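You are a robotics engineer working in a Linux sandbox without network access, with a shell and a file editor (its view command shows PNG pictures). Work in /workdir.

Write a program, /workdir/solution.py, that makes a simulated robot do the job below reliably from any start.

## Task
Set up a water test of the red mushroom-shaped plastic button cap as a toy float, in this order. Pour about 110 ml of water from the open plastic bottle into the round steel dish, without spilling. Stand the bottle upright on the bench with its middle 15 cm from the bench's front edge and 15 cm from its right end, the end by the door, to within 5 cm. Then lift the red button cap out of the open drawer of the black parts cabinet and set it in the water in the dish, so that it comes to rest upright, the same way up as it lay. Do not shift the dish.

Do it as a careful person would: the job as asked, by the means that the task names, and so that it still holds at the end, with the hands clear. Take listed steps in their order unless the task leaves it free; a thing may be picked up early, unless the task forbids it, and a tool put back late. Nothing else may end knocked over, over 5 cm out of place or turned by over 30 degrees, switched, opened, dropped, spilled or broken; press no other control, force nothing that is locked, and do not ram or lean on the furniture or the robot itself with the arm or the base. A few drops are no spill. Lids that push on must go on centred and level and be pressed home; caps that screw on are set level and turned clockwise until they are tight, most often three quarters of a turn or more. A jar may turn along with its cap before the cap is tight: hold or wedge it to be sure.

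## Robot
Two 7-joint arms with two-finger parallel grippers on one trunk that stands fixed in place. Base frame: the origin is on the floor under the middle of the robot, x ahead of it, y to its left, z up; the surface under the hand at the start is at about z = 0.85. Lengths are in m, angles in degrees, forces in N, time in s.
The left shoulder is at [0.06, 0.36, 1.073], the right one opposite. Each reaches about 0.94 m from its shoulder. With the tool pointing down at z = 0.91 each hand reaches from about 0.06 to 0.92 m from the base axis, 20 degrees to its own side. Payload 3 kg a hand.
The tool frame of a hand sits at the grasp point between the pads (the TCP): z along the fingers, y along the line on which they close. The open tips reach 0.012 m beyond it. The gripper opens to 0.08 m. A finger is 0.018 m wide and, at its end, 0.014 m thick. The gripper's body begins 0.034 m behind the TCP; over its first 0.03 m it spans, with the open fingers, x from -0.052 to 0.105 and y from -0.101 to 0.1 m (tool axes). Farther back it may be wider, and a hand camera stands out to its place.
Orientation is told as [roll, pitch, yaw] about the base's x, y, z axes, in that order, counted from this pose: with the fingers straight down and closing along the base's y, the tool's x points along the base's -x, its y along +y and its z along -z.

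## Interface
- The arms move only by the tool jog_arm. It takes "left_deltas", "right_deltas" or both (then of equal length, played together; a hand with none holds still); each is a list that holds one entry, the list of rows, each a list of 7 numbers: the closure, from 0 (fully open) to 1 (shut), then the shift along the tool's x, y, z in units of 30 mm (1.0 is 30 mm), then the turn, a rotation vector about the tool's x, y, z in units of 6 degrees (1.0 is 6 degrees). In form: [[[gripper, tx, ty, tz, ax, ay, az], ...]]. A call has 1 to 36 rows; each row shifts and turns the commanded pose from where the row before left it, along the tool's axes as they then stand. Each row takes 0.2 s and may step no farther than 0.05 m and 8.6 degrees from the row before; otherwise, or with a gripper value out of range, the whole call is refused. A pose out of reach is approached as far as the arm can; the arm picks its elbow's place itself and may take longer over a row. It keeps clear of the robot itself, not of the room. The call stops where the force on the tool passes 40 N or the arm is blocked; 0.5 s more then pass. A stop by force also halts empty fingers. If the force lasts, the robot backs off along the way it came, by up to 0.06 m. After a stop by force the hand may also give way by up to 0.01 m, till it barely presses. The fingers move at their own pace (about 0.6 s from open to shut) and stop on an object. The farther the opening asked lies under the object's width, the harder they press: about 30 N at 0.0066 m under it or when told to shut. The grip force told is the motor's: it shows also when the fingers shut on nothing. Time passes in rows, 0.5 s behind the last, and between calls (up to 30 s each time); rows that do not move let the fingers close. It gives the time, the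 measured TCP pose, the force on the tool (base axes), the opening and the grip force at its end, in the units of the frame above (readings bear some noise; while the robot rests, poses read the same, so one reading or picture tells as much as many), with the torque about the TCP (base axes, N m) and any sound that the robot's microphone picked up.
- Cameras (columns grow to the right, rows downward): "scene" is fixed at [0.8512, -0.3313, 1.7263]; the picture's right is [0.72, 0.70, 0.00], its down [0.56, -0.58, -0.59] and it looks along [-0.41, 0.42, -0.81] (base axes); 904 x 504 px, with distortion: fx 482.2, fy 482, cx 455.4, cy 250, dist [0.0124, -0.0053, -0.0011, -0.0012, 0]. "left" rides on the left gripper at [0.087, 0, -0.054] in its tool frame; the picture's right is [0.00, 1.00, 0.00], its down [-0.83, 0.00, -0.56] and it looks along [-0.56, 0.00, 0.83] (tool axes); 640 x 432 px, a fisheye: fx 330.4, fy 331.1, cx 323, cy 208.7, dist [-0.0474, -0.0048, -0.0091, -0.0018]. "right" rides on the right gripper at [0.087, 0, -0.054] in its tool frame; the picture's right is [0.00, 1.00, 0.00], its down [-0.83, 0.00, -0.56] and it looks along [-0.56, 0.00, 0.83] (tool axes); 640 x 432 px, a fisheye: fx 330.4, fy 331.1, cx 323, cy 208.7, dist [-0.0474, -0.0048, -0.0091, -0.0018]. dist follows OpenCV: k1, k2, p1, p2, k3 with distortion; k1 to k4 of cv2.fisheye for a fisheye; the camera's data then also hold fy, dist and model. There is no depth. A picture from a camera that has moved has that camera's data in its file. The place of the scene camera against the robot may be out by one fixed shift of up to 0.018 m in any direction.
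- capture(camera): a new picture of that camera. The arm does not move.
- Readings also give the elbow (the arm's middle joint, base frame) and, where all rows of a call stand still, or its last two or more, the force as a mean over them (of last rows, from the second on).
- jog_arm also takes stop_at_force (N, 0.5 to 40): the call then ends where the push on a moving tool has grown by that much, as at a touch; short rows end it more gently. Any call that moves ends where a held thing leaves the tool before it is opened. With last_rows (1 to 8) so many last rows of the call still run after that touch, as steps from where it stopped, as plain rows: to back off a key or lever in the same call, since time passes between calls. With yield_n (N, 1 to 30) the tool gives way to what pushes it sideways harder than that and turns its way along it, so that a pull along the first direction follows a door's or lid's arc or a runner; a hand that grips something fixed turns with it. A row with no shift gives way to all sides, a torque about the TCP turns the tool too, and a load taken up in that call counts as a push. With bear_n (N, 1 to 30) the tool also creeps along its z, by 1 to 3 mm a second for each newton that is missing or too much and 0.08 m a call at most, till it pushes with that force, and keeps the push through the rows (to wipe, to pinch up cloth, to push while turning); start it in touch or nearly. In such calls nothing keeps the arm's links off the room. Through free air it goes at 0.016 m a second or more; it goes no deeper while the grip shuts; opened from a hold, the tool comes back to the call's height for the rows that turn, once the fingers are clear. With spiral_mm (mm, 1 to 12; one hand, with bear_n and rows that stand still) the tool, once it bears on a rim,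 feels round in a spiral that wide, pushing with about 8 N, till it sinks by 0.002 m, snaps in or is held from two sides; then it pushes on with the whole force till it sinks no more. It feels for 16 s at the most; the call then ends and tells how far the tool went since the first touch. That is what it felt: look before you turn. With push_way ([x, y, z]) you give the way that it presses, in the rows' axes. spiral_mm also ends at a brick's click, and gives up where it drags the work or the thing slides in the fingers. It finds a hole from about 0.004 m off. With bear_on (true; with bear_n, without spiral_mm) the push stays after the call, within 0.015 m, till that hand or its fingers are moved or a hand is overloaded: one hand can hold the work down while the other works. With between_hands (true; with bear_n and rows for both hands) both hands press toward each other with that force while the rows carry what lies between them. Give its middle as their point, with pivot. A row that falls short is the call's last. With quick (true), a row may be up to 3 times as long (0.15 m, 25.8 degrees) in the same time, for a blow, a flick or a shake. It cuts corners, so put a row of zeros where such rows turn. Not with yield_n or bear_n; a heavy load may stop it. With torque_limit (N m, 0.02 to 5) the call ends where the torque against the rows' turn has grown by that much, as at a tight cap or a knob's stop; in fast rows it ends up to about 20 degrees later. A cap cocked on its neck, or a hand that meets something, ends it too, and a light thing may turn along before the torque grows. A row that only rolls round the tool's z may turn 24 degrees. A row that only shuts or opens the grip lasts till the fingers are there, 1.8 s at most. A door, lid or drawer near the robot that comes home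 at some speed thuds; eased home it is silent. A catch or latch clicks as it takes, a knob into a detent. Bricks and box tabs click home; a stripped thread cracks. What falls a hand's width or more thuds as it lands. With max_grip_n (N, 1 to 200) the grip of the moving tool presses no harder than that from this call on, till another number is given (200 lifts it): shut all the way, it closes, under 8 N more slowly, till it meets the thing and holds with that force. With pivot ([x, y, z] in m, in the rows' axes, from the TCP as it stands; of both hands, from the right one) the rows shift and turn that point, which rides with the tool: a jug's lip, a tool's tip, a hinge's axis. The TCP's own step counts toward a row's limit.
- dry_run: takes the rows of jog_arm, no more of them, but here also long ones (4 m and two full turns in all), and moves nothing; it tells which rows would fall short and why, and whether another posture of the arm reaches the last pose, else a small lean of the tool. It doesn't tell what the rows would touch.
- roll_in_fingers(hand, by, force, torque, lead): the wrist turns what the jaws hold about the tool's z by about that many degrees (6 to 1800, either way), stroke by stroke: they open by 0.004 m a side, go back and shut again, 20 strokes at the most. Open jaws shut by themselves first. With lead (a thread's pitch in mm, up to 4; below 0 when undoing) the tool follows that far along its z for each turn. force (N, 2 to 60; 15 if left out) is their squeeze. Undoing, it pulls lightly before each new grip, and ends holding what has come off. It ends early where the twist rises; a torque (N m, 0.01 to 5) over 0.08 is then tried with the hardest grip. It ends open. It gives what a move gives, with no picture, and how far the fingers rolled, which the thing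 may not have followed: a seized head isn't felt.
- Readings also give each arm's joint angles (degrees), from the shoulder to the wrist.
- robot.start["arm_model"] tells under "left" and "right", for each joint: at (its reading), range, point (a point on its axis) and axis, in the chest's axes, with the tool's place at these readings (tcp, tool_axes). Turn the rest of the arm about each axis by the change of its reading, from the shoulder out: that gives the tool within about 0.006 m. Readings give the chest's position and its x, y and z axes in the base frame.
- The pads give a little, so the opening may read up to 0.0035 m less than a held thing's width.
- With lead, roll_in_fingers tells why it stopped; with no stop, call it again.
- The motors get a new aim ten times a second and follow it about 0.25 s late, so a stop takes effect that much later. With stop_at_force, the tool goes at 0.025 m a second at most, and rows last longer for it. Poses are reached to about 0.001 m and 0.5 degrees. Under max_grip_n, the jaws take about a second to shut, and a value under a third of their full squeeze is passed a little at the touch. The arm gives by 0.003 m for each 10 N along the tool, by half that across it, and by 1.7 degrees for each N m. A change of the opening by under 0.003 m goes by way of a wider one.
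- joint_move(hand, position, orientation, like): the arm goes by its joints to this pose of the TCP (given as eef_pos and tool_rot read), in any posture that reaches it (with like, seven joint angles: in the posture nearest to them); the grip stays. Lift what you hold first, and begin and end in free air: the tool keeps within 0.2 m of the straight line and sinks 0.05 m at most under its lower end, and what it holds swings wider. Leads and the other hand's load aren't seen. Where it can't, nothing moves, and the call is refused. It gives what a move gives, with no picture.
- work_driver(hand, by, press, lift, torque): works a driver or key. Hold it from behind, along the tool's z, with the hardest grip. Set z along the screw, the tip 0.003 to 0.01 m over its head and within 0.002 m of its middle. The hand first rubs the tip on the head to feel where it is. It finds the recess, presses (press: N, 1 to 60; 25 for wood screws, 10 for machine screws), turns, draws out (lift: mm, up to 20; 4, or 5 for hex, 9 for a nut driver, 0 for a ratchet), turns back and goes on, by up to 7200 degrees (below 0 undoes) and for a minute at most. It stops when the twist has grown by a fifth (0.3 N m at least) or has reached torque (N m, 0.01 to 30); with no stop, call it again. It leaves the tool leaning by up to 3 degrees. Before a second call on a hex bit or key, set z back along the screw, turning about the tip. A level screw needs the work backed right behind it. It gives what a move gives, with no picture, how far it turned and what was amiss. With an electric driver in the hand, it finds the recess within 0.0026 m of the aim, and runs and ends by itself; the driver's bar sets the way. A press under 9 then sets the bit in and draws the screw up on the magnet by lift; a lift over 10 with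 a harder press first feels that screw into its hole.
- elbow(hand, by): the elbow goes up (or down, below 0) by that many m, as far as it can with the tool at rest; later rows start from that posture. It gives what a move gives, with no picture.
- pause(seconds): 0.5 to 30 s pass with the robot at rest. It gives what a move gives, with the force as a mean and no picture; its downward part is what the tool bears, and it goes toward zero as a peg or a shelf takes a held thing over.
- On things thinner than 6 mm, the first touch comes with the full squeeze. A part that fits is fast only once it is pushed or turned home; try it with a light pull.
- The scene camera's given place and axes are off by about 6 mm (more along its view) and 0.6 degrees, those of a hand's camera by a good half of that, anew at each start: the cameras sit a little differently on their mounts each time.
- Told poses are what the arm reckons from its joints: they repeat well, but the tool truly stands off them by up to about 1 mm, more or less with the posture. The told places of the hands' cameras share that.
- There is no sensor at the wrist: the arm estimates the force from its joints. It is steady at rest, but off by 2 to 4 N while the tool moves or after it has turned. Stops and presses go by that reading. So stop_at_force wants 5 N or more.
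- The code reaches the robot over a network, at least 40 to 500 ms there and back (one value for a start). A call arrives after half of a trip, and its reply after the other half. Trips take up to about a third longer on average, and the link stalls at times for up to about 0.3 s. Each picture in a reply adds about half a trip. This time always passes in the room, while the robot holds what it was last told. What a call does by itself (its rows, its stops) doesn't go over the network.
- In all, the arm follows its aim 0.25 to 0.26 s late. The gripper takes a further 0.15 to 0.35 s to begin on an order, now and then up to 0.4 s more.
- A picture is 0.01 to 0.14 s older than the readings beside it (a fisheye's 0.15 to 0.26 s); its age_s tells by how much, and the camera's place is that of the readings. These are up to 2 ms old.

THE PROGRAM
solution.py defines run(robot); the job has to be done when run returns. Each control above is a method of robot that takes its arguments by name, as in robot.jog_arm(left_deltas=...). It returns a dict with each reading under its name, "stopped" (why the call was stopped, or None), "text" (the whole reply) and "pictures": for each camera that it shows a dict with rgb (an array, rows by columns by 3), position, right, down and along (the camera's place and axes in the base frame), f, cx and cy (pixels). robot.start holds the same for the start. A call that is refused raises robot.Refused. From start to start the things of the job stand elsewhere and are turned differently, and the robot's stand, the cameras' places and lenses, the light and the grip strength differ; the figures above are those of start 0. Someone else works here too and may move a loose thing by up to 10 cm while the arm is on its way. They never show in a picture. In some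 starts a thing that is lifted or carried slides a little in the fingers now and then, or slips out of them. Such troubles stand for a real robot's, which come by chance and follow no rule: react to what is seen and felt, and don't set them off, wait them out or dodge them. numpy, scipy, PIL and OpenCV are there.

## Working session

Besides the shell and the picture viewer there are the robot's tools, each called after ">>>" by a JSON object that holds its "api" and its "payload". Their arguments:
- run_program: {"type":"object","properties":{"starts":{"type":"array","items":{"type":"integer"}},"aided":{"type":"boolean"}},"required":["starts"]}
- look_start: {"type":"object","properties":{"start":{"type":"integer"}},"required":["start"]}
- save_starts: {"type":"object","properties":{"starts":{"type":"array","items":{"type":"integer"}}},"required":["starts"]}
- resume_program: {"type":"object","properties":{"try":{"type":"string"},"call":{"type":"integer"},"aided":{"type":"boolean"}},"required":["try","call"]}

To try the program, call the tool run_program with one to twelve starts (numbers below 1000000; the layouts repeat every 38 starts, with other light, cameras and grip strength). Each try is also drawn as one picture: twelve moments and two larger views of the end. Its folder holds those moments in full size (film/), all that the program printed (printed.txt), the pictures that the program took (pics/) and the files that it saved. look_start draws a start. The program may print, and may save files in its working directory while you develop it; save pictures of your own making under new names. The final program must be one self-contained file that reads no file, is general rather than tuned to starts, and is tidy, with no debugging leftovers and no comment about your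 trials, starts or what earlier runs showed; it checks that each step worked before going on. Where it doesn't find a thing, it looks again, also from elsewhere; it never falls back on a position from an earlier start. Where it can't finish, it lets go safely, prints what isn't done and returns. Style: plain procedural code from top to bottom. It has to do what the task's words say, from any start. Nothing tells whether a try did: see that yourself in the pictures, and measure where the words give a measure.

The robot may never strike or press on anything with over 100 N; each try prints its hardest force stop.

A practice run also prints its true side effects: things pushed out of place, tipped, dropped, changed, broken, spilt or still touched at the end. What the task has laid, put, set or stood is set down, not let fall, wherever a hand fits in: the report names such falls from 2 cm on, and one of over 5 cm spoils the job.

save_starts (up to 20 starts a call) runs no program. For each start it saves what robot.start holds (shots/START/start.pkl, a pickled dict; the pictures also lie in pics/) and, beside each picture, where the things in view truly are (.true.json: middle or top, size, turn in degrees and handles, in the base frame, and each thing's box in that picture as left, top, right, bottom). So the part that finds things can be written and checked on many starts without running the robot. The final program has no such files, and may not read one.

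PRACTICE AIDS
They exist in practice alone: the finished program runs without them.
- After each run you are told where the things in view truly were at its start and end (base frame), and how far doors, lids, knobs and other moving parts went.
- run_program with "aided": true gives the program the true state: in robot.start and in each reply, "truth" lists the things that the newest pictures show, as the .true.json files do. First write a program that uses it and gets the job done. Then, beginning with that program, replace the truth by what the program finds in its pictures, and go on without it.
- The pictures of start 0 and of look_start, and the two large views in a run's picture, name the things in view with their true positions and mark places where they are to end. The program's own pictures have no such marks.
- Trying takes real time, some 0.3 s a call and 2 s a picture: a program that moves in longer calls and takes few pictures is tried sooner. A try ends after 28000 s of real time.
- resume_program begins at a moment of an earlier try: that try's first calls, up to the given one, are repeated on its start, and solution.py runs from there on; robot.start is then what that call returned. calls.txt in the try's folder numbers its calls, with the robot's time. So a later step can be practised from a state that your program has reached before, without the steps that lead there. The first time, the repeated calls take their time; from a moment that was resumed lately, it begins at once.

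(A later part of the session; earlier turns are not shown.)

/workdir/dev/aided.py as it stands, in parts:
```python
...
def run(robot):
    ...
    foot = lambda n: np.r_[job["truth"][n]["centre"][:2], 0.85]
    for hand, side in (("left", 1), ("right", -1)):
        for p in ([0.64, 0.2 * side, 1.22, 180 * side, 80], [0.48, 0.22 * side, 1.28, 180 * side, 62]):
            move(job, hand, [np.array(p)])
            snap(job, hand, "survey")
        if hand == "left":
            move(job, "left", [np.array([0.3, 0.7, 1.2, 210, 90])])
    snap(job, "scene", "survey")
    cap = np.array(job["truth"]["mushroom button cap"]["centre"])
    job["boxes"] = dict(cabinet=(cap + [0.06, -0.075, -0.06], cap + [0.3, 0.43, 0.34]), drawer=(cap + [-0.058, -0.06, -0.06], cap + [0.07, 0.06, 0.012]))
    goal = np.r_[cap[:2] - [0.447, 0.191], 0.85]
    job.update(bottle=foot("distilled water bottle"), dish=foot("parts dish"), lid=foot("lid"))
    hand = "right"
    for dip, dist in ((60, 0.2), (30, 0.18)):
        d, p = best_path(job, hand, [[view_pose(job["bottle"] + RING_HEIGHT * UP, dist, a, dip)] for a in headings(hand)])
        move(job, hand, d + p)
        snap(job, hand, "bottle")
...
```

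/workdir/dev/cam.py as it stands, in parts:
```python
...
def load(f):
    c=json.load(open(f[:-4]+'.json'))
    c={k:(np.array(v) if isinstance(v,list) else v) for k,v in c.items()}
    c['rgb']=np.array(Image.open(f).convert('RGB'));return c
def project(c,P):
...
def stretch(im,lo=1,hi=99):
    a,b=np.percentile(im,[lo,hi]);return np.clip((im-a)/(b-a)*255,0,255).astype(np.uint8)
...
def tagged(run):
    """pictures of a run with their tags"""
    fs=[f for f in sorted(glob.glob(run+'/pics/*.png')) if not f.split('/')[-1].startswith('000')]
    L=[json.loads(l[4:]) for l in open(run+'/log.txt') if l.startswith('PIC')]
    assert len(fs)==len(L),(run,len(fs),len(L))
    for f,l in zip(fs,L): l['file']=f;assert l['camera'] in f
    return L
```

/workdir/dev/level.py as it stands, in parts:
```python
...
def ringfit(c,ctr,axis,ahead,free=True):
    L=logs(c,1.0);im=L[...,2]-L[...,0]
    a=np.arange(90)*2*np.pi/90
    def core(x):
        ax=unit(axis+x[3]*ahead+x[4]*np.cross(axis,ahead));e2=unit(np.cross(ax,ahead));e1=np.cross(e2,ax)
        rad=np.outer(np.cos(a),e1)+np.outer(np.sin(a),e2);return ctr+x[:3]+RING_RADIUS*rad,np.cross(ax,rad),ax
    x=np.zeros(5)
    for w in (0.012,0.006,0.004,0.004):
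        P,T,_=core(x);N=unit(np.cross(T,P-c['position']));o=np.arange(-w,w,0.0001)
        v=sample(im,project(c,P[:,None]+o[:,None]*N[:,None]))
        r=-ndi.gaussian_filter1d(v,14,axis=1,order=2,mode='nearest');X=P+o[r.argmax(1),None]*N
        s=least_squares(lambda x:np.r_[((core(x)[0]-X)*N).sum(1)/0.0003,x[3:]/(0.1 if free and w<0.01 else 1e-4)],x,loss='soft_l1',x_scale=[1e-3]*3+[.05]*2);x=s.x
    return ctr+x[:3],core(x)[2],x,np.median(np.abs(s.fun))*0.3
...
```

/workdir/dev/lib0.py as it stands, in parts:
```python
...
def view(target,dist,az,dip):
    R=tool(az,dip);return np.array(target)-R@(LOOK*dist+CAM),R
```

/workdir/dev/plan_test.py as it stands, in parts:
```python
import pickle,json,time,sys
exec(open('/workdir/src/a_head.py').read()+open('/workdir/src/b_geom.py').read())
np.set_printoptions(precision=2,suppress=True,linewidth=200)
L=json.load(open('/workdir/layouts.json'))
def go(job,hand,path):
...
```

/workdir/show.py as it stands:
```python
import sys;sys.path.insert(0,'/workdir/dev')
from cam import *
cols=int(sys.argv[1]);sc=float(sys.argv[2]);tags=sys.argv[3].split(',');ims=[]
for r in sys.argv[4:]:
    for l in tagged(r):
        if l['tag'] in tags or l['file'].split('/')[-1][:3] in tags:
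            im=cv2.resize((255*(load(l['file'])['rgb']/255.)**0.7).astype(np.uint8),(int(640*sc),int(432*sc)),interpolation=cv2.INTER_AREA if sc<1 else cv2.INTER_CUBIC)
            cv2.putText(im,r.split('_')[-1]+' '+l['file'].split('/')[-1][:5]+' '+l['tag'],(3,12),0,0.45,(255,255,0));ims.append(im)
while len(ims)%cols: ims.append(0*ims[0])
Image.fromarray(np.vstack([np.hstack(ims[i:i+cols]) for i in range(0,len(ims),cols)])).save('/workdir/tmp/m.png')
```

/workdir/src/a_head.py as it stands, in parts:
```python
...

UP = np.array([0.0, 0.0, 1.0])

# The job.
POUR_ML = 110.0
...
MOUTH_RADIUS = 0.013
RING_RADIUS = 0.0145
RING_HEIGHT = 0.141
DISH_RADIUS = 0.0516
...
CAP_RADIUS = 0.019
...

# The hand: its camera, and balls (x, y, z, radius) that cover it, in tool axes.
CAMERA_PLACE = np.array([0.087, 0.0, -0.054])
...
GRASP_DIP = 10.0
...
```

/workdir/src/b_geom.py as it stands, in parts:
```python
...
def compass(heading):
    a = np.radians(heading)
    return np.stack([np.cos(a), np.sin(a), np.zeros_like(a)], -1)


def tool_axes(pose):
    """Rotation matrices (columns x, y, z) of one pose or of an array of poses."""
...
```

View /workdir/tmp/m.png

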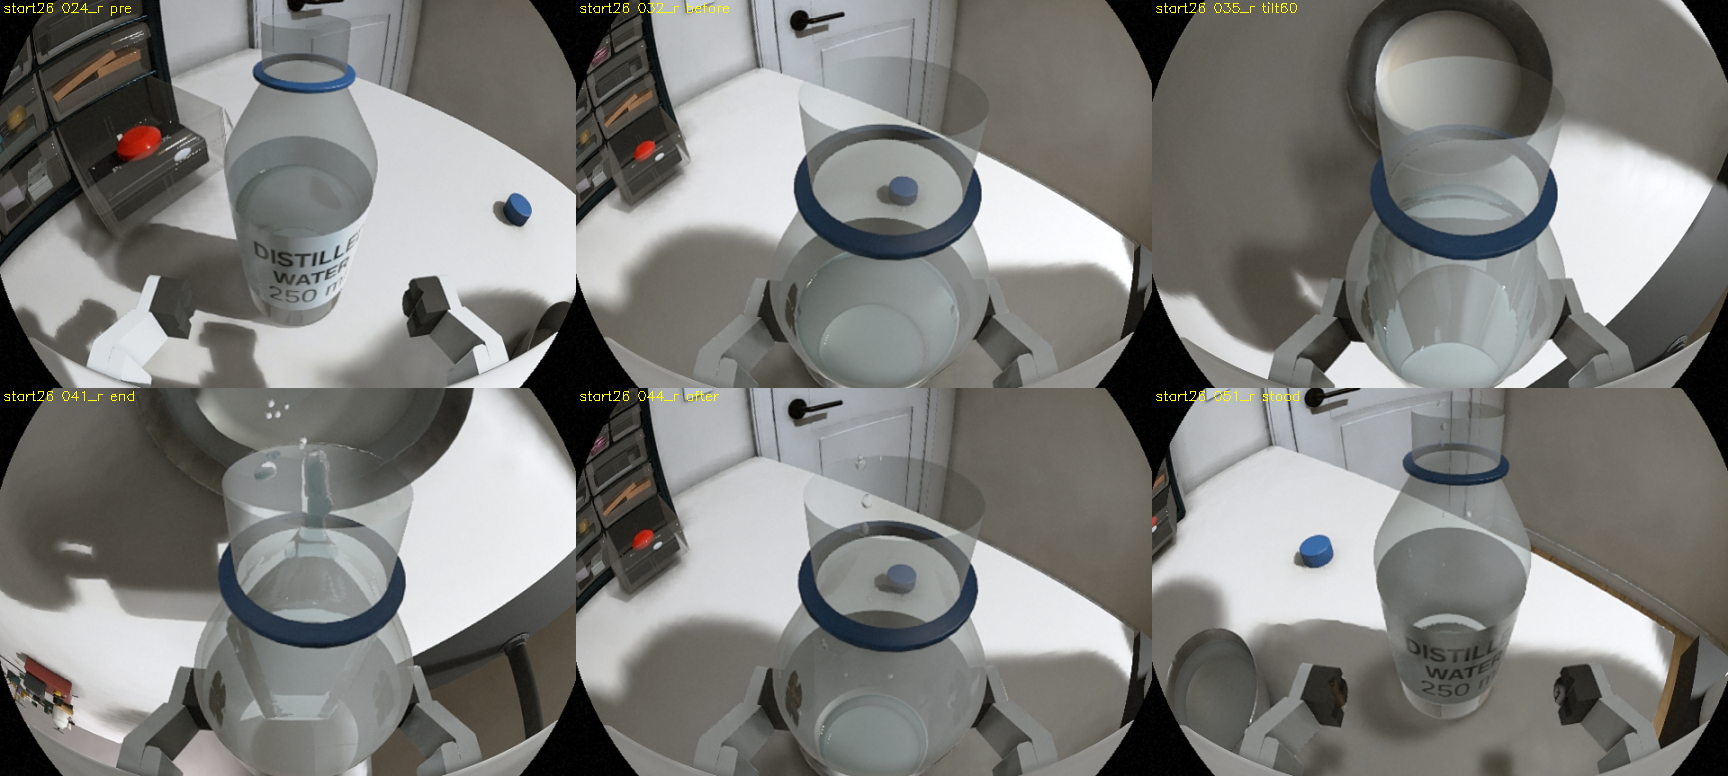

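```bash
cd /workdir && cat > tmp/z.py <<'E'
import sys;sys.path.insert(0,'/workdir/dev')
from cam import *
ims=[]
for r in ['008_start26','008_start5','008_start14','008_start3']:
    col=[]
    for l in tagged('runs/'+r):
        if l['tag'] in('before','after'):
            im=load(l['file'])['rgb'][100:432,210:490]
            col.append(cv2.resize(stretch(im.astype(float)**0.7,0.5,99),None,fx=1.6,fy=1.6,interpolation=cv2.INTER_CUBIC))
    ims.append(np.vstack(col))
Image.fromarray(np.hstack(ims)).save('tmp/m.png')
E
python3 tmp/z.py
```

```text
(no output)
```

View /workdir/tmp/m.png

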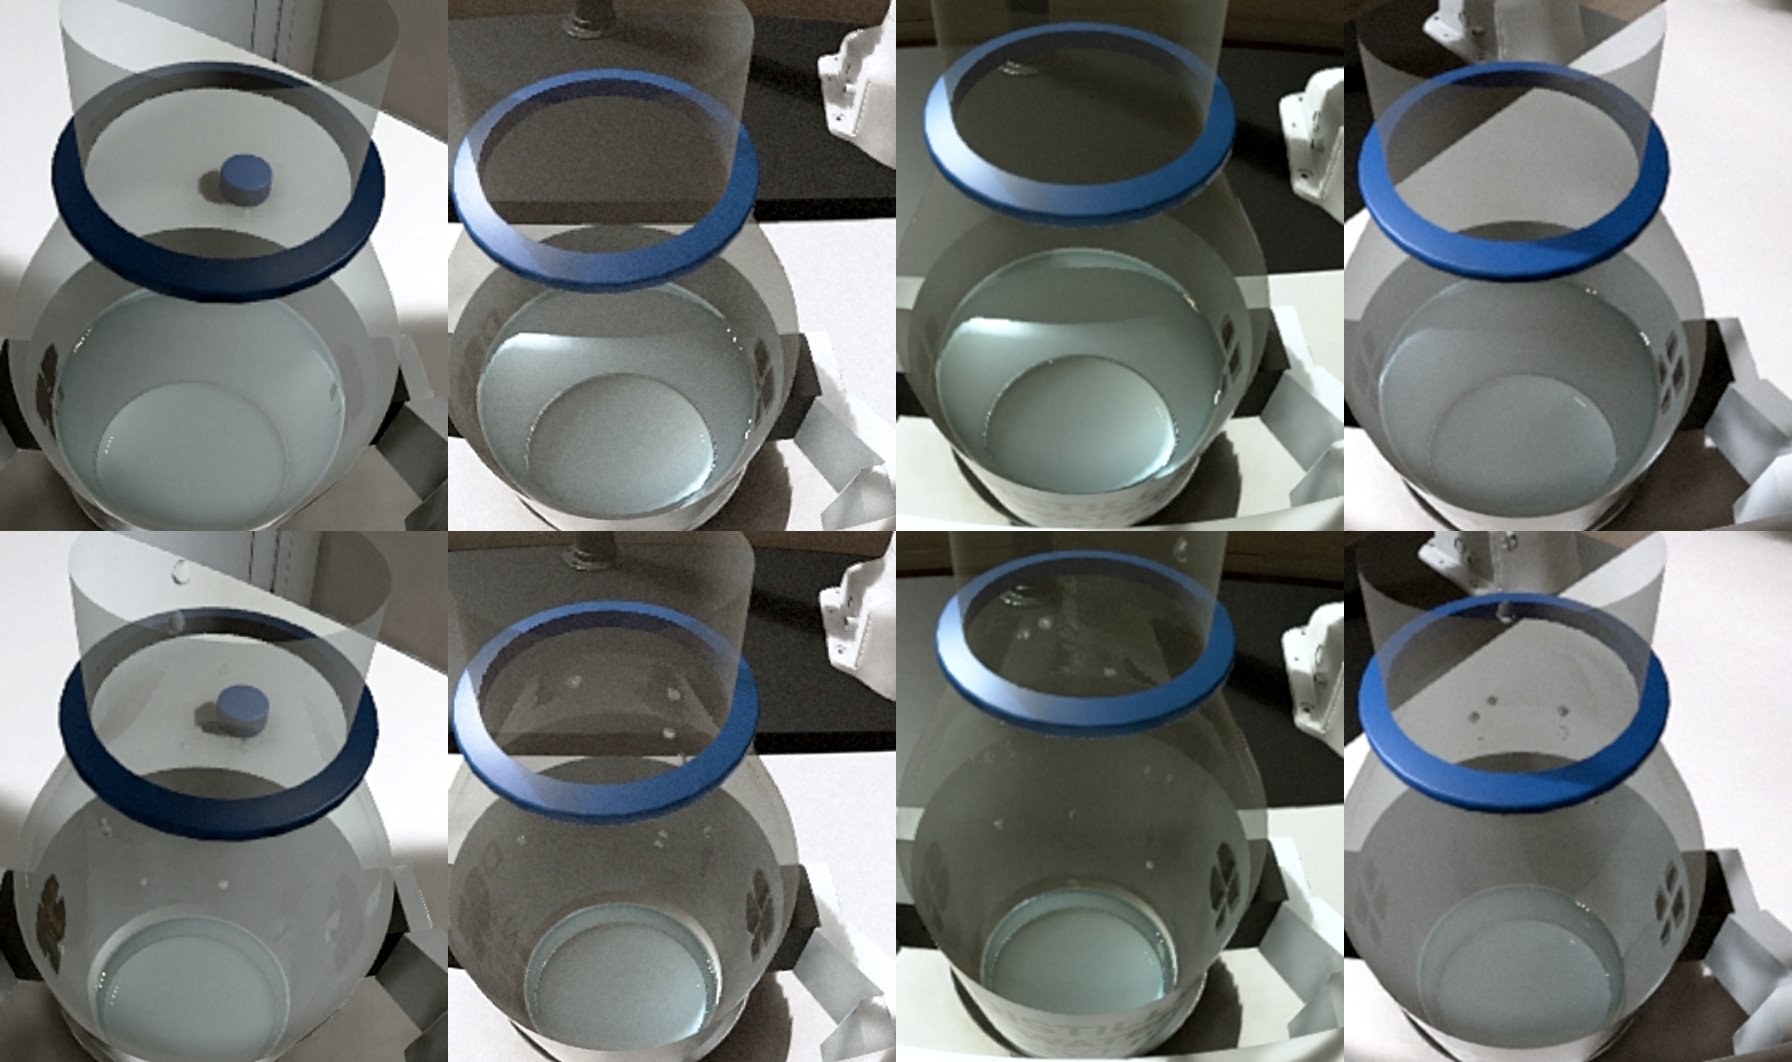

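```bash
cd /workdir && cat > tmp/z.py <<'E'
import sys;sys.path.insert(0,'/workdir/dev')
from level import *
for r in sorted(glob.glob('runs/00[78]*')):
    s=r[5:]+': '
    for l in tagged(r):
        if l['tag'] in('gripped','lifted','before','tilt60','end','after','set'):
            p=np.array(l['pose']);t=l['truth']['bottle']
            R=tool_axes(p)@tool_axes(np.array([0,0,0,0,GRASP_DIP])).T
            s+=' %s %s %.1f |'%(l['tag'][:3],((t[:3]-p[:3])@R*1000).round(1)[[0,2]],t[3]-(p[4]-10))
        if l['tag'] in('capgrip','capheld','overdish'):
            p=np.array(l['pose']);t=l['truth']['cap']
            s+=' %s %s %.1f |'%(l['tag'][3:],((t[:3]-p[:3])@tool_axes(p)*1000).round(1)[[0,2]],t[3])
    print(s)
E
python3 tmp/z.py
```

```text
007_start30:  gri [ 4.3 -1.2] -0.3 | lif [ 4.5 -0.7] 1.0 | lif [601.3 899.2] 11.0 | bef [ 4.5 -1.2] 1.0 | til [ 4.3 -0.8] -0.8 | end [ 4.9 -0.9] -0.2 | aft [ 4.8 -0.9] 0.9 | set [ 4.2 -1.5] 1.1 |
007_start4:  gri [ 4.8 -1.8] 0.1 | lif [ 4.5 -1.7] 0.1 | lif [869.8 849.9] 10.0 | bef [ 1.8 -1.4] 0.9 | til [ 2.5 -1.9] 0.1 | end [ 2.7 -1.2] 0.1 | aft [ 2.3 -1.1] -0.2 | set [ 2.7 -1.6] 0.1 | grip [-3.4  8. ] 0.0 | held [-3.5  7.9] 0.0 | rdish [-3.8  8.1] 0.0 |
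007_start9:  gri [ 3.5 -1.4] -0.2 | lif [ 3.5 -1.8] -0.2 | lif [905.4 844.6] 10.0 | bef [ 3.7 -2.3] 0.0 | til [ 3.  -1.8] 0.1 | end [ 3.8 -1.9] -0.3 | aft [ 3.7 -1.7] 0.0 | set [ 4.1 -1.7] -0.1 | grip [-2.4  7.9] 0.0 | held [-3.5  8.7] 0.0 | rdish [-3.5  9.2] 1.0 |
008_start14:  gri [ 3.1 -1.5] -0.1 | lif [ 4.2 -1.7] -0.2 | bef [ 3.4 -1. ] 0.3 | til [ 4.5 -2.7] 0.9 | end [ 5.3 -2.8] 0.9 | aft [ 4.7 -2.2] 1.3 | set [ 4.9 -2.1] 1.0 | grip [-5.1 13. ] 0.0 | held [-4.3 12.2] 0.0 |
008_start26:  gri [ 3.8 -1.3] 0.1 | lif [ 3.6 -0.9] 0.9 | bef [ 3.5 -1.9] 0.1 | til [ 3.1 -1.4] -0.3 | end [ 3.5 -1. ] -0.3 | aft [ 3.1 -4.1] 1.2 | set [ 3.2 -9.6] 1.1 | grip [-3.5 10.9] 1.0 | held [-3.1 10.9] 1.0 | rdish [-2.9 10.4] 1.0 |
008_start3:  gri [ 3.3 -1.6] -0.1 | lif [ 3.4 -2.1] -0.1 | bef [ 2.9 -4.7] 0.3 | til [ 3.  -5.4] -0.1 | end [ 3.1 -5.3] 0.1 | aft [ 3.7 -5.1] -0.2 | set [ 3.6 -5.2] 0.1 | grip [-3.6 10.7] 0.0 | held [-3.2  9.8] 0.0 | rdish [-4.1 11.9] 2.0 |
008_start30:  gri [ 4.  -1.8] -0.2 | lif [ 4.6 -2.1] -0.1 | bef [ 4.  -1.8] 0.2 | til [ 4.5 -2.1] 0.2 | end [ 3.9 -1.9] -0.2 | aft [ 4.  -2.4] 0.0 | set [ 4.4 -2.1] 0.0 |
008_start34:  gri [ 4.4 -1.4] -0.1 | lif [ 3.7 -2. ] -0.3 | bef [ 4.2 -1.1] 0.1 | til [ 4.  -1.1] 0.1 | end [ 4.6 -1.8] 0.2 | aft [ 4.2 -1. ] -0.3 | set [ 4.  -1.6] 0.1 | grip [-3.4 11. ] 0.0 | held [-3.2 10.9] 1.0 |
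008_start5:  gri [ 3.9 -1.6] -0.1 | lif [ 3.7 -1.2] 0.0 | bef [ 3.9 -1.2] -0.3 | til [ 4.5 -1.1] 0.0 | end [ 3.5 -1.8] -0.3 | aft [ 4.1 -2. ] -0.1 | set [ 4.2 -1.7] -0.2 | grip [-3.4 10.1] 0.0 | held [-3.4 10.9] 0.0 | rdish [-3.2  9.6] 0.0 |
```

```bash
cd /workdir && python3 show.py 3 0.9 caphigh,cappre,capgrip,capheld,overdish,final runs/008_start26
```

```text
(no output)
```

View /workdir/tmp/m.png

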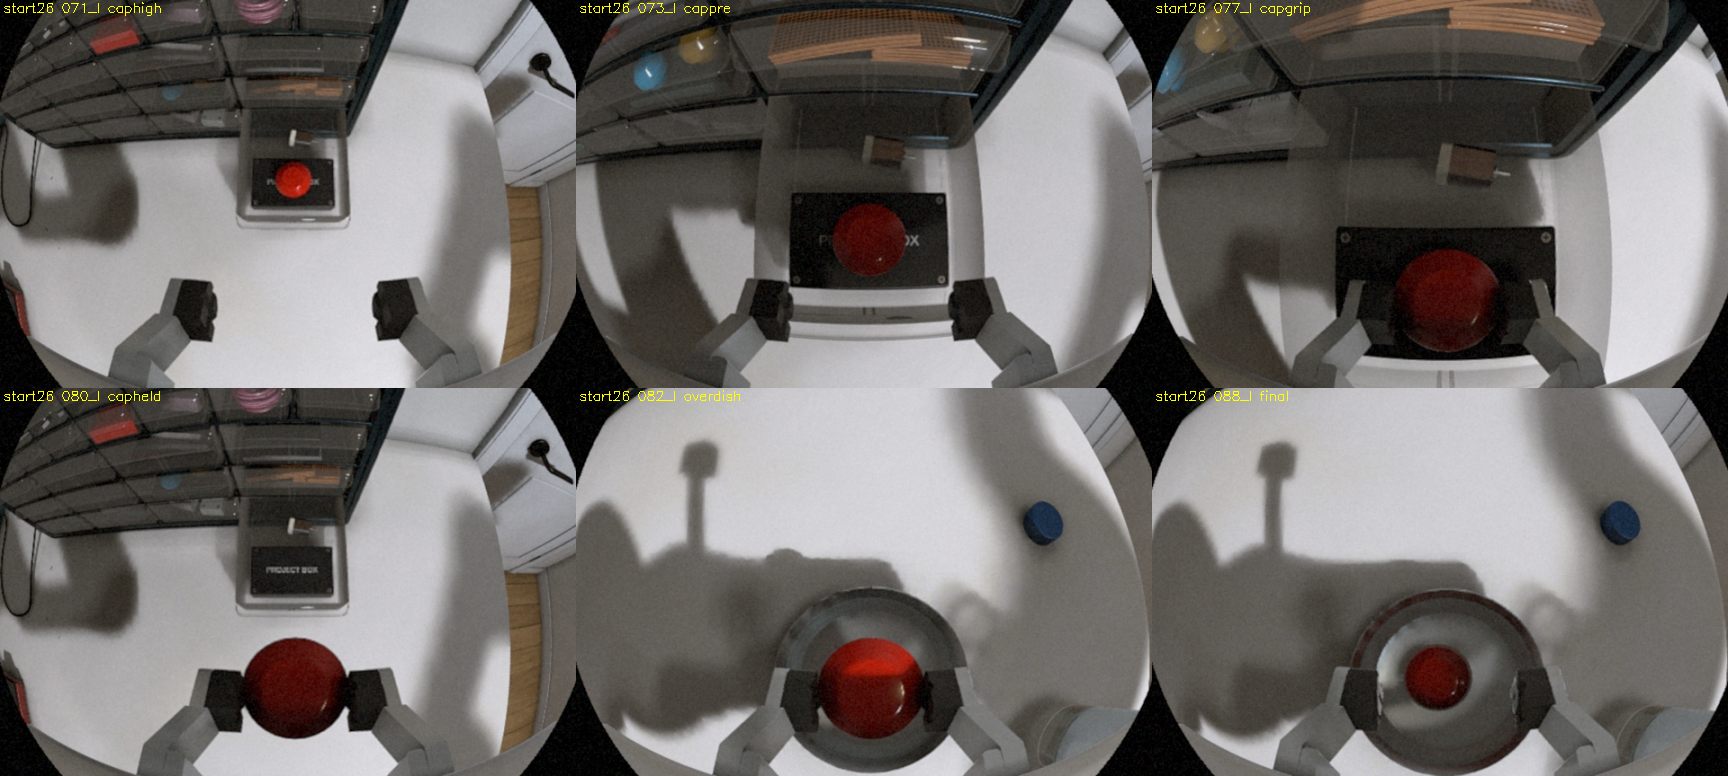

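```bash
cd /workdir && cat > tmp/z.py <<'E'
import sys;sys.path.insert(0,'/workdir/dev')
from level import *
Ls=json.load(open('layouts.json'))
print(str(Ls)[:300])
out=[]
for r in sorted(glob.glob('runs/00[4-8]*')):
    n=int(r.split('start')[1])
    cap=[t for t in json.load(open(f'shots/{n}/pics/000_right.true.json'))['things']+json.load(open(f'shots/{n}/pics/000_left.true.json'))['things']+json.load(open(f'shots/{n}/pics/000_scene.true.json'))['things'] if t['name'].startswith('mushroom')][0]['centre']
    for f in sorted(glob.glob(r+'/pics/*[tt].png')):
        c=json.load(open(f[:-4]+'.json'));d=np.array(c['position'])-cap
        el=np.degrees(np.arcsin(d[2]/np.linalg.norm(d)))
        if np.linalg.norm(d)<0.33 and el<45 and -d@c['along']/np.linalg.norm(d)>0.6: out.append((el,np.linalg.norm(d),f,cap))
ims=[]
for el,d,f,cap in sorted(out)[:12]:
    c=load(f);uv=project(c,np.array(cap));s=int(330*0.04/d)
    im=cv2.resize(cv2.getRectSubPix(c['rgb'],(2*s,2*s),tuple(uv)),(280,280),interpolation=cv2.INTER_CUBIC);cv2.putText(im,'%.0f %.2f'%(el,d),(3,14),0,0.5,(255,255,0));ims.append(im)
while len(ims)%6: ims.append(0*ims[0])
Image.fromarray(np.vstack([np.hstack(ims[i:i+6]) for i in range(0,len(ims),6)])).save('tmp/m.png')
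E
python3 tmp/z.py
```

```text
{'0': {'bottle': [0.744, -0.124], 'dish': [0.377, 0.228], 'cap': [0.877, 0.021]}, '1': {'bottle': [0.353, -0.222], 'dish': [0.478, 0.315], 'cap': [0.827, -0.029]}, '2': {'bottle': [0.452, -0.109], 'dish': [0.329, 0.126], 'cap': [0.827, 0.121]}, '3': {'bottle': [0.662, -0.147], 'dish': [0.399, -0.052
```

View /workdir/tmp/m.png

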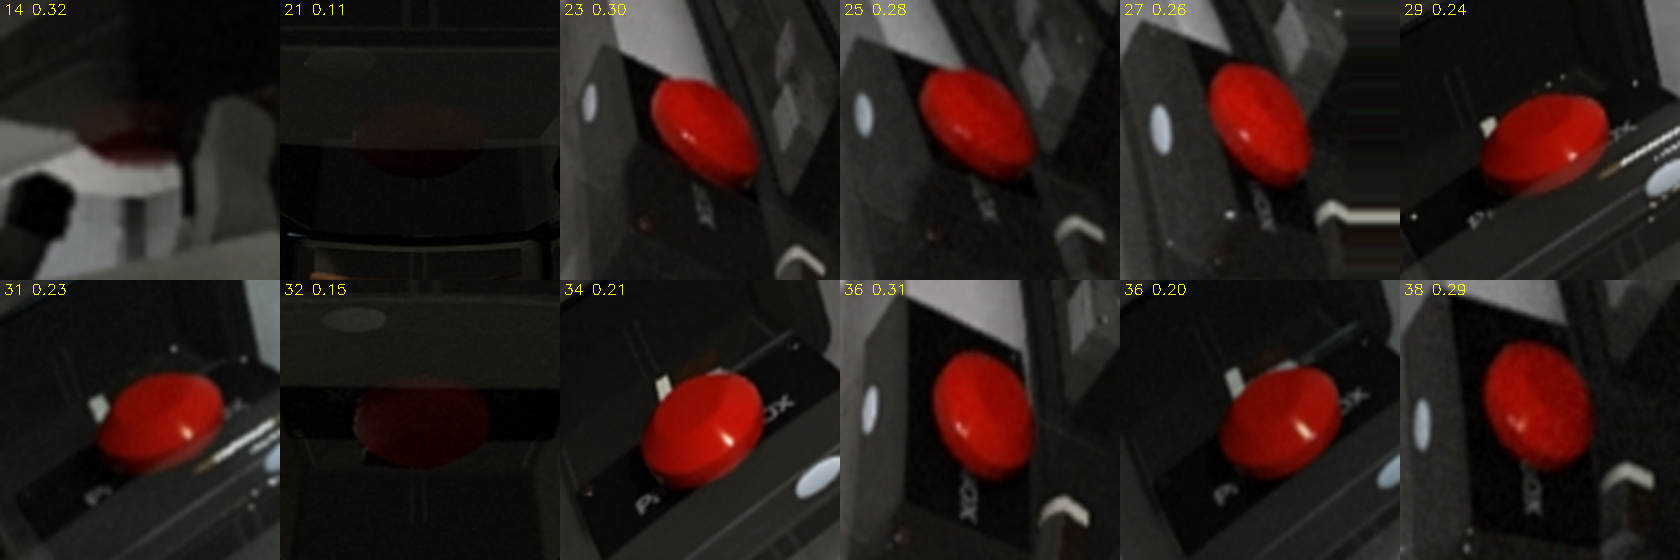

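```bash
cd /workdir && python3 - <<'E'
import pickle
s=pickle.load(open('shots/3/start.pkl','rb'))
print(list(s.keys()))
for k,v in s['pictures'].items(): print(k,{a:(b if a!='rgb' else b.shape) for a,b in v.items()})
E
cat > src/d_vision.py <<'E'


# ---------------------------------------------------------------- pictures

def make_view(picture, camera):
    """A picture's camera, and its brightness, blueness and redness on a scale of logarithms."""
    smooth = cv2.GaussianBlur(np.asarray(picture["rgb"], np.float32), (0, 0), 0.8)
    red, green, blue = cv2.split(np.log(smooth + 10))
    return dict(camera=camera, place=np.array(picture["position"], float),
                axes=np.array([picture[k] for k in ("right", "down", "along")], float),
                focal=np.array([picture["f"], picture["fy"]]), middle=np.array([picture["cx"], picture["cy"]]),
                dist=picture["dist"], fisheye=picture["model"] == "fisheye", mount=np.zeros(6),
                grey=(red + green + blue) / 3, pale=blue, blue=blue - red,
                red=red - green - 0.7 * np.abs(cv2.GaussianBlur(green - blue, (0, 0), 1.5)),
                tint=blue + green - 2 * red)


def project(view, points):
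    """The pixels at which points show; far outside the picture where they do not."""
    axes = Rotation.from_rotvec(view["mount"][3:]).as_matrix().T @ view["axes"]
    x, y, z = np.moveaxis((points - view["place"] - view["mount"][:3] @ view["axes"]) @ axes.T, -1, 0)
    off_axis = np.hypot(x, y) + 1e-9
    angle, k = np.arctan2(off_axis, z), view["dist"]
    seen = angle < FIELD_OF_VIEW
    if view["fisheye"]:
        scale = angle * np.polyval([k[3], k[2], k[1], k[0], 1], angle ** 2) / off_axis
        u, v = x * scale, y * scale
    else:
        x, y = x / np.where(seen, z, 1), y / np.where(seen, z, 1)
        square = x * x + y * y
        scale = np.polyval([k[4], k[1], k[0], 1], square) + 2 * (k[2] * y + k[3] * x)
        u, v = x * scale + k[3] * square, y * scale + k[2] * square
    return np.where(seen[..., None], np.stack([u, v], -1) * view["focal"] + view["middle"], -1000.0)


def sample(image, pixels):
    """The image at a table of pixels; NaN outside of it."""
    return cv2.remap(image, pixels.astype(np.float32), None, cv2.INTER_LINEAR, borderValue=np.nan)


def flatten(view, shade, origin, size, axes=LEVEL):
    """The picture laid on a plane, one cell for each millimetre from the origin on."""
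    cells = np.moveaxis(np.indices(size), 0, -1)
    return sample(view[shade], project(view, origin + cells @ axes[:, :2].T / 1000))


def likeness(view, thing, origin, size, axes=LEVEL):
    """For each cell of a plane, the share of the thing's circle that shows around it."""
    shade, radius = CIRCLES[thing]
    pad = int(1000 * radius) + 9
    flat = flatten(view, shade, origin - axes[:, :2].sum(1) * pad / 1000, np.add(size, 2 * pad), axes)
    flat = cv2.GaussianBlur(flat, (0, 0), 0.7)
    ways = compass(np.arange(0.0, 360.0, 10.0))[:, :2]
    total = np.zeros(size, np.float32)
    for way in ways:
        def beside(millimetres):
            i, j = pad + np.rint((1000 * radius + millimetres) * way).astype(int)
            return flat[i:i + size[0], j:j + size[1]]
        if thing == "bottle":
            sign = (beside(-1.5) - np.maximum(beside(-6), beside(3))) / 0.15
        elif thing == "cap":
            sign = (beside(-3) - np.maximum(beside(3), 0.15)) / 0.3
        else:
            sign = (np.abs(beside(2) - beside(-2)) - np.abs(beside(6) - beside(2))) / 0.15
        total += np.nan_to_num(np.clip(sign, -0.3, 1))
    return total / len(ways)


def search(views, thing, middle, span, axes=LEVEL):
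    """Where, within span of middle, the thing's circle shows best, and how well in each view."""
    size = np.rint(2000 * np.array(span[:2])).astype(int) + 1
    best, best_shares = middle, np.full(len(views), -1.0)
    for height in np.linspace(-span[2], span[2], 2 * min(int(np.ceil(span[2] / 0.0015)), 10) + 1):
        origin = middle + axes @ [-span[0], -span[1], height]
        shares = np.array([likeness(view, thing, origin, size, axes) for view in views])
        if len(views) > 1:
            shares = ndimage.maximum_filter(shares, (1, 19, 19))
        i, j = np.unravel_index(np.argmax(ndimage.gaussian_filter(shares.sum(0), 4.0 if len(views) > 1 else 0.7)), size)
        if shares[:, i, j].sum() > best_shares.sum():
            best, best_shares = origin + axes @ [i, j, 0] / 1000, shares[:, i, j]
    return best, best_shares
E
python3 - <<'E'
s=open('/workdir/src/a_head.py').read()
if 'CIRCLES' not in s:
    s=s.replace('UP = np.array([0.0, 0.0, 1.0])\n','UP = np.array([0.0, 0.0, 1.0])\nLEVEL = np.eye(3)\n')
    s=s.replace('RING_RADIUS = 0.0145','RING_RADIUS = 0.016')
    s=s.replace('# The hand: its camera','''# The circle by which each thing is known: the shade in which it shows, and its radius.
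CIRCLES = {"bottle": ("blue", RING_RADIUS), "dish": ("grey", DISH_RADIUS), "cap": ("red", CAP_RADIUS)}
FIELD_OF_VIEW = np.radians(60)

# The hand: its camera''')
    open('/workdir/src/a_head.py','w').write(s)
E
cat > dev/V.py <<'E'
import sys,time,json,glob;sys.path.insert(0,'/workdir/dev')
import cam
from cam import load,tagged,stretch,Image
exec(''.join(open(f).read() for f in sorted(glob.glob('/workdir/src/[a-z]_*.py'))))
LAY=json.load(open('/workdir/layouts.json'))
def V(f): return make_view(load(f),f.split('_')[-1][:-4])
def save(rows):
    Image.fromarray(np.nan_to_num(np.vstack([np.hstack(r) for r in rows])).clip(0,255).astype(np.uint8)).save('/workdir/tmp/m.png')
E
cat > tmp/z.py <<'E'
import sys;sys.path.insert(0,'/workdir/dev')
from V import *
np.set_printoptions(precision=2)
for r in sorted(glob.glob('runs/00[78]*')):
    T=[l for l in tagged(r) if l['tag']=='survey'];vs=[V(l['file']) for l in T];t=T[-1]['truth'];t0=time.time()
    for k,mid,span in(('bottle',[.55,0,.991],[.33,.5,0]),('dish',[.55,0,.8847],[.33,.5,0]),('cap',[.85,0,.91],[.15,.3,0])):
        p,s=search(vs,k,np.array(mid),span)
        print(r[5:],k,((p-t[k][:3])*1000)[:2].round(),s)
    print(time.time()-t0)
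E
python3 tmp/z.py
```

```text
['stopped', 'text', 'clock', 'left_eef_pos', 'left_tool_rot', 'left_ft_force', 'left_wrist_torque', 'left_opening', 'left_finger_force', 'left_joint angles', 'left_elbow', 'right_eef_pos', 'right_tool_rot', 'right_ft_force', 'right_wrist_torque', 'right_opening', 'right_finger_force', 'right_joint angles', 'right_elbow', 'chest position', 'chest axes', 'pictures', 'arm_model']
scene {'position': array([ 0.928 , -0.6851,  1.4714]), 'right': array([0.8485, 0.5292, 0.    ]), 'down': array([ 0.2556, -0.4098, -0.8756]), 'along': array([-0.4634,  0.743 , -0.483 ]), 'f': 676.8, 'cx': 455.4, 'cy': 250.0, 'fy': 676.5, 'dist': array([ 0.0124, -0.0053, -0.0011, -0.0012,  0.    ]), 'model': 'radial', 'age_s': 0.081, 'rgb': (504, 904, 3)}
right {'position': array([ 0.4682, -0.3554,  1.2019]), 'right': array([ 8.0e-04,  1.0e+00, -1.4e-03]), 'down': array([8.267e-01, 1.000e-04, 5.627e-01]), 'along': array([ 0.5627, -0.0016, -0.8267]), 'f': 330.4, 'cx': 323.0, 'cy': 208.7, 'fy': 331.1, 'dist': array([-0.0474, -0.0048, -0.0091, -0.0018]), 'model': 'fisheye', 'age_s': 0.183, 'rgb': (432, 640, 3)}
left {'position': array([0.5464, 0.1098, 1.2754]), 'right': array([ 6.e-04,  1.e+00, -7.e-04]), 'down': array([ 8.266e-01, -1.000e-04,  5.629e-01]), 'along': array([ 0.5629, -0.001 , -0.8266]), 'f': 330.4, 'cx': 323.0, 'cy': 208.7, 'fy': 331.1, 'dist': array([-0.0474, -0.0048, -0.0091, -0.0018]), 'model': 'fisheye', 'age_s': 0.194, 'rgb': (432, 640, 3)}
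007_start30 bottle [-2. -1.] [0.   0.1  0.   0.67 0.26]
007_start30 dish [-1. -3.] [0.94 0.86 0.78 0.6  0.66]
007_start30 cap [-3. -6.] [-0.3   0.48  0.78  0.    1.  ]
3.378537654876709
007_start4 bottle [-4. -5.] [0.07 0.04 0.62 0.3  0.13]
007_start4 dish [-3. -2.] [0.36 0.91 0.03 0.58 0.97]
007_start4 cap [-8. -5.] [1.   1.   0.78 1.   1.  ]
3.4764795303344727
007_start9 bottle [-7. -7.] [ 0.13 -0.    0.59  0.71  0.38]
007_start9 dish [494.  -3.] [0.29 0.3  0.32 0.26 0.44]
007_start9 cap [-12.  -2.] [1.   0.99 1.   1.   1.  ]
3.7180471420288086
008_start14 bottle [-4.  2.] [0.   0.07 0.   0.95 0.05]
008_start14 dish [-2. -6.] [0.   0.93 0.   0.89 0.9 ]
008_start14 cap [-4. -5.] [1. 1. 1. 1. 1.]
3.760361433029175
008_start26 bottle [3. 2.] [0.6  0.17 0.77 0.18 0.02]
008_start26 dish [1. 2.] [0.64 0.42 0.7  0.87 0.71]
008_start26 cap [ 0. -1.] [1.   1.   1.   1.   0.99]
3.681462526321411
008_start3 bottle [-5.  3.] [-0.06 -0.01  0.69  0.5   0.63]
008_start3 dish [-4.  3.] [0.22 0.76 0.   0.7  0.94]
008_start3 cap [-6.  2.] [1. 1. 1. 1. 1.]
3.4612014293670654
008_start30 bottle [-1. -1.] [0.   0.07 0.   0.47 0.27]
008_start30 dish [-1. -2.] [0.94 0.88 0.74 0.65 0.65]
008_start30 cap [-4. -5.] [-0.3   0.42  0.93 -0.03  1.  ]
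4.976556777954102
008_start34 bottle [-1. -1.] [0.   0.46 0.   0.06 0.02]
008_start34 dish [-4.  9.] [0.   0.95 0.   0.67 0.7 ]
008_start34 cap [-3.  4.] [1.   0.99 1.   1.   0.99]
4.757016658782959
008_start5 bottle [-3. -3.] [0.   0.07 0.   0.47 0.34]
008_start5 dish [-1. -2.] [0.11 0.88 0.28 0.88 0.99]
008_start5 cap [-7. -3.] [1. 1. 1. 1. 1.]
3.445216655731201
```

```bash
cd /workdir && python3 show.py 5 0.6 survey runs/007_start9 runs/008_start34 runs/008_start5
```

```text
(no output)
```

View /workdir/tmp/m.png

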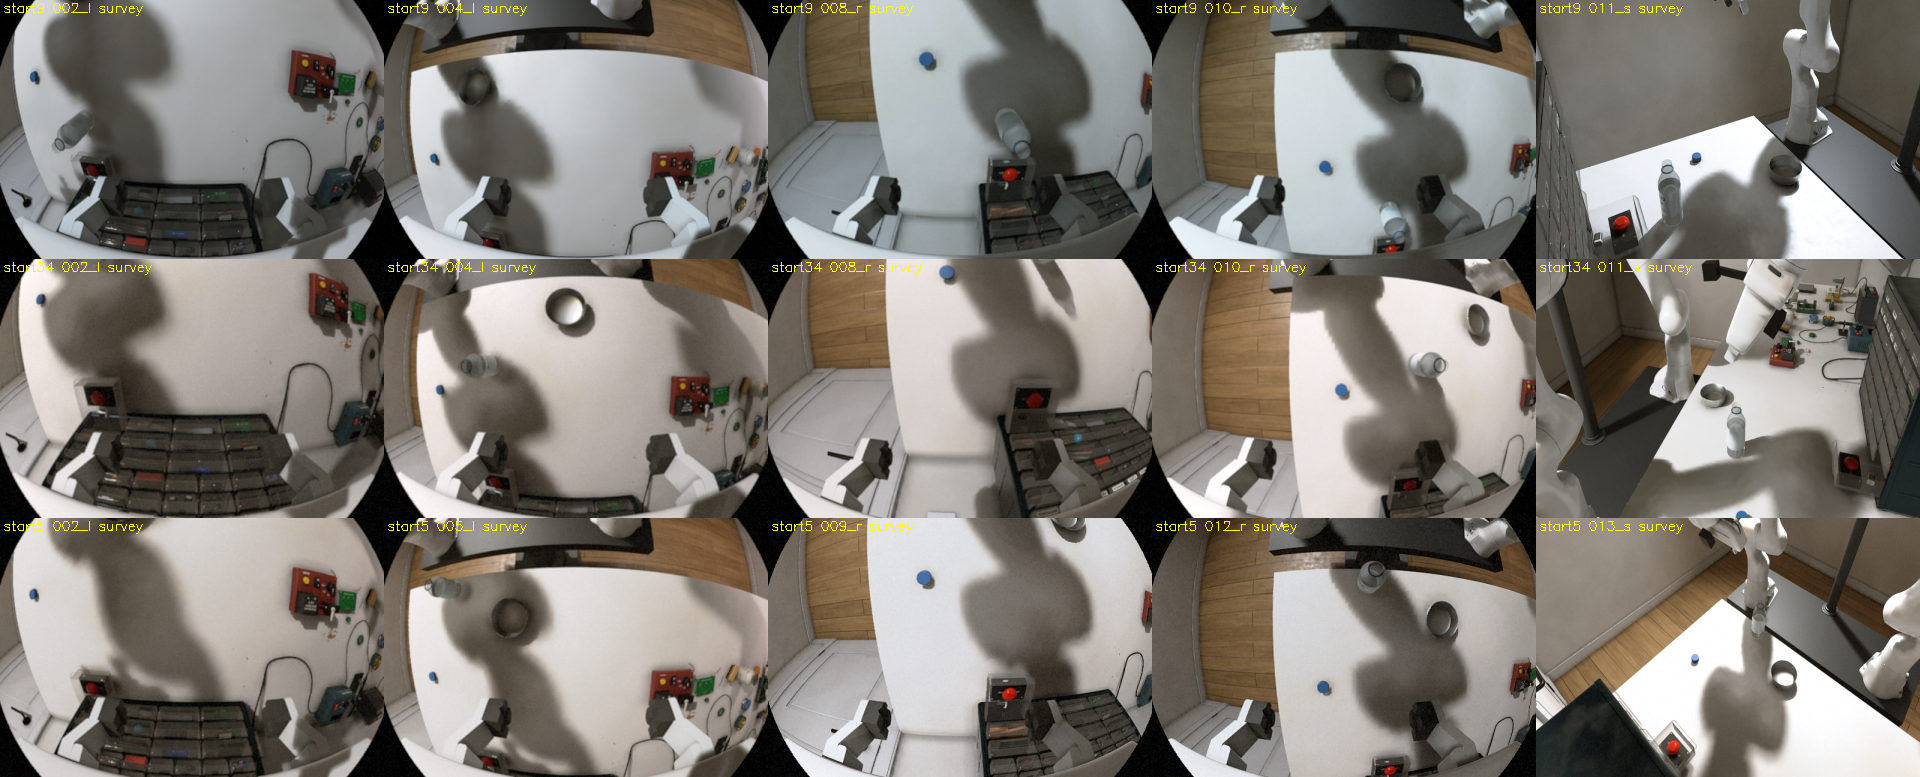

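```bash
cd /workdir && cat > dev/sets.py <<'E'
from V import *
NAMES=dict(bottle="distilled water bottle",dish="parts dish",cap="mushroom button cap")
Z=dict(bottle=.991,dish=.8847,cap=.909)
def start_set():
    out=[]
    for f in sorted(glob.glob('/workdir/shots/*/pics/000_*.png')):
        n=int(f.split('/')[-3]);T={t['name']:t for t in json.load(open(f[:-4]+'.true.json'))['things']}
        out.append(dict(file=f,tag='start',n=n,truth=LAY[str(n%38)],seen={k:'box' in T.get(v,{}) for k,v in NAMES.items()}))
    return out
def run_set(pattern,tags):
    out=[]
    for r in sorted(glob.glob('/workdir/runs/'+pattern)):
        for l in tagged(r):
            if l['tag'] in tags: out.append(dict(l,n=int(r.split('start')[-1]),seen=dict.fromkeys(NAMES,True)))
    return out
def inside(v,p,m=8):
    uv=project(v,np.array(p));return m<uv[0]<v['grey'].shape[1]-m and m<uv[1]<v['grey'].shape[0]-m
E
cat > tmp/ev.py <<'E'
import sys;sys.path.insert(0,'/workdir/dev')
from sets import *
import pickle
S=start_set()+run_set('00[78]*',('survey','bottle','hover'))
W=compass(np.arange(0,360,10.))[:,:2]
def rule(flat,R,f,lo=-0.3):
    pad=int(R)+9;size=np.array(flat.shape[:2])-2*pad;tot=0
    for w in W:
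        def b(m):
            i,j=pad+np.rint((R+m)*w).astype(int);return flat[i:i+size[0],j:j+size[1]]
        tot=tot+np.nan_to_num(np.clip(f(b),lo,1))
    return np.pad(tot/len(W),pad)
def ridge(flat,s,eps,R=14.5):
    g=cv2.GaussianBlur(flat,(0,0),s)
    xx=cv2.Sobel(g,-1,2,0)/4*s*s;yy=cv2.Sobel(g,-1,0,2)/4*s*s;xy=cv2.Sobel(g,-1,1,1)/4*s*s
    n=np.sqrt(xx**2+yy**2+2*xy**2+eps**2)
    y,x=np.mgrid[-20:21,-20:21];r=np.hypot(x,y)+1e-9;k=np.exp(-(r-R)**2/1.0);k/=k.sum()
    c2,s2=(x*x-y*y)/r**2,2*x*y/r**2
    F=lambda a,b:cv2.filter2D(np.nan_to_num(a*(xx+yy<0)/n),-1,b)
    return -(F(xx-yy,k*c2)+F(2*xy,k*s2))
res=[]
for l in S:
    v=V(l['file']);p=np.r_[l['truth']['bottle'][:2],.991]
    cap=np.array(LAY[str(l['n']%38)]['cap']);o=np.r_[cap-[.597,.341],.991];size=(600,700)
    vis=l['seen']['bottle'] and inside(v,p,15)
    px=project(v,o+np.moveaxis(np.indices(size),0,-1)@LEVEL[:2]/1000)
    B=sample(v['blue'],px);G=sample(v['grey'],px)
    g=lambda a:cv2.GaussianBlur(a,(0,0),0.7)
    M=dict(a=rule(g(B),14.5,lambda b:(b(0)-np.maximum(b(-4.5),b(4.5)))/.15),
           b=rule(g(B-0.5*G),14.5,lambda b:(b(0)-np.maximum(b(-4.5),b(4.5)))/.1,-1),
           c=ridge(B,2,0.008),d=ridge(B-0.5*G,1.8,0.01),e=ridge(B-0.25*G,1.8,0.01),f=ridge(B-G,1.8,0.015))
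    i,j=np.indices(size);near=np.hypot(i-(p-o)[0]*1000,j-(p-o)[1]*1000)<28
    res.append((l['file'],l['tag'],vis,np.linalg.norm(v['place']-p),{k:(m[near].max(),m[~near].max()) for k,m in M.items()}))
pickle.dump(res,open('tmp/ev.pkl','wb'))
for k in res[0][4]:
    for nm,sel in (('near',lambda r:r[3]<0.27),('mid',lambda r:0.27<=r[3]<0.45),('scene',lambda r:'scene' in r[0])):
        t=[r[4][k][0] for r in res if r[2] and sel(r)];f=[r[4][k][1] for r in res if sel(r)]
        print(k,nm,len(t),np.percentile(t,[0,10,25,50]).round(2),'false',np.percentile(f,[50,90,100]).round(2))
E
time python3 tmp/ev.py
```

```text
a near 31 [0.33 0.67 0.75 0.85] false [0.15 0.23 0.4 ]
a mid 38 [-0.    0.05  0.26  0.5 ] false [0.15 0.2  0.28]
a scene 47 [0.   0.04 0.1  0.32] false [0.12 0.22 0.74]
b near 31 [0.65 0.92 0.99 1.  ] false [0.26 0.31 0.36]
b mid 38 [0.04 0.65 0.84 0.98] false [0.21 0.3  0.42]
b scene 47 [0.   0.07 0.27 0.83] false [0.22 0.68 1.  ]
c near 31 [0.67 0.85 0.9  0.94] false [0.64 0.86 1.05]
c mid 38 [0.23 0.32 0.54 0.84] false [0.57 0.68 0.81]
c scene 47 [0.14 0.25 0.42 0.64] false [0.55 0.72 0.95]
d near 31 [0.71 0.86 0.91 0.96] false [0.56 0.75 1.11]
d mid 38 [0.26 0.75 0.83 0.89] false [0.57 0.7  0.79]
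d scene 47 [0.15 0.29 0.59 0.85] false [0.62 0.84 0.96]
e near 31 [0.8  0.87 0.92 0.95] false [0.57 0.74 1.1 ]
e mid 38 [0.25 0.78 0.81 0.87] false [0.56 0.69 0.82]
e scene 47 [0.13 0.23 0.54 0.84] false [0.54 0.8  0.97]
f near 31 [0.7  0.81 0.87 0.93] false [0.59 0.74 1.07]
f mid 38 [0.31 0.73 0.83 0.88] false [0.58 0.69 0.84]
f scene 47 [0.18 0.32 0.59 0.82] false [0.61 0.82 0.96]
real	1m18.118s
user	1m17.849s
sys	0m0.750s
```

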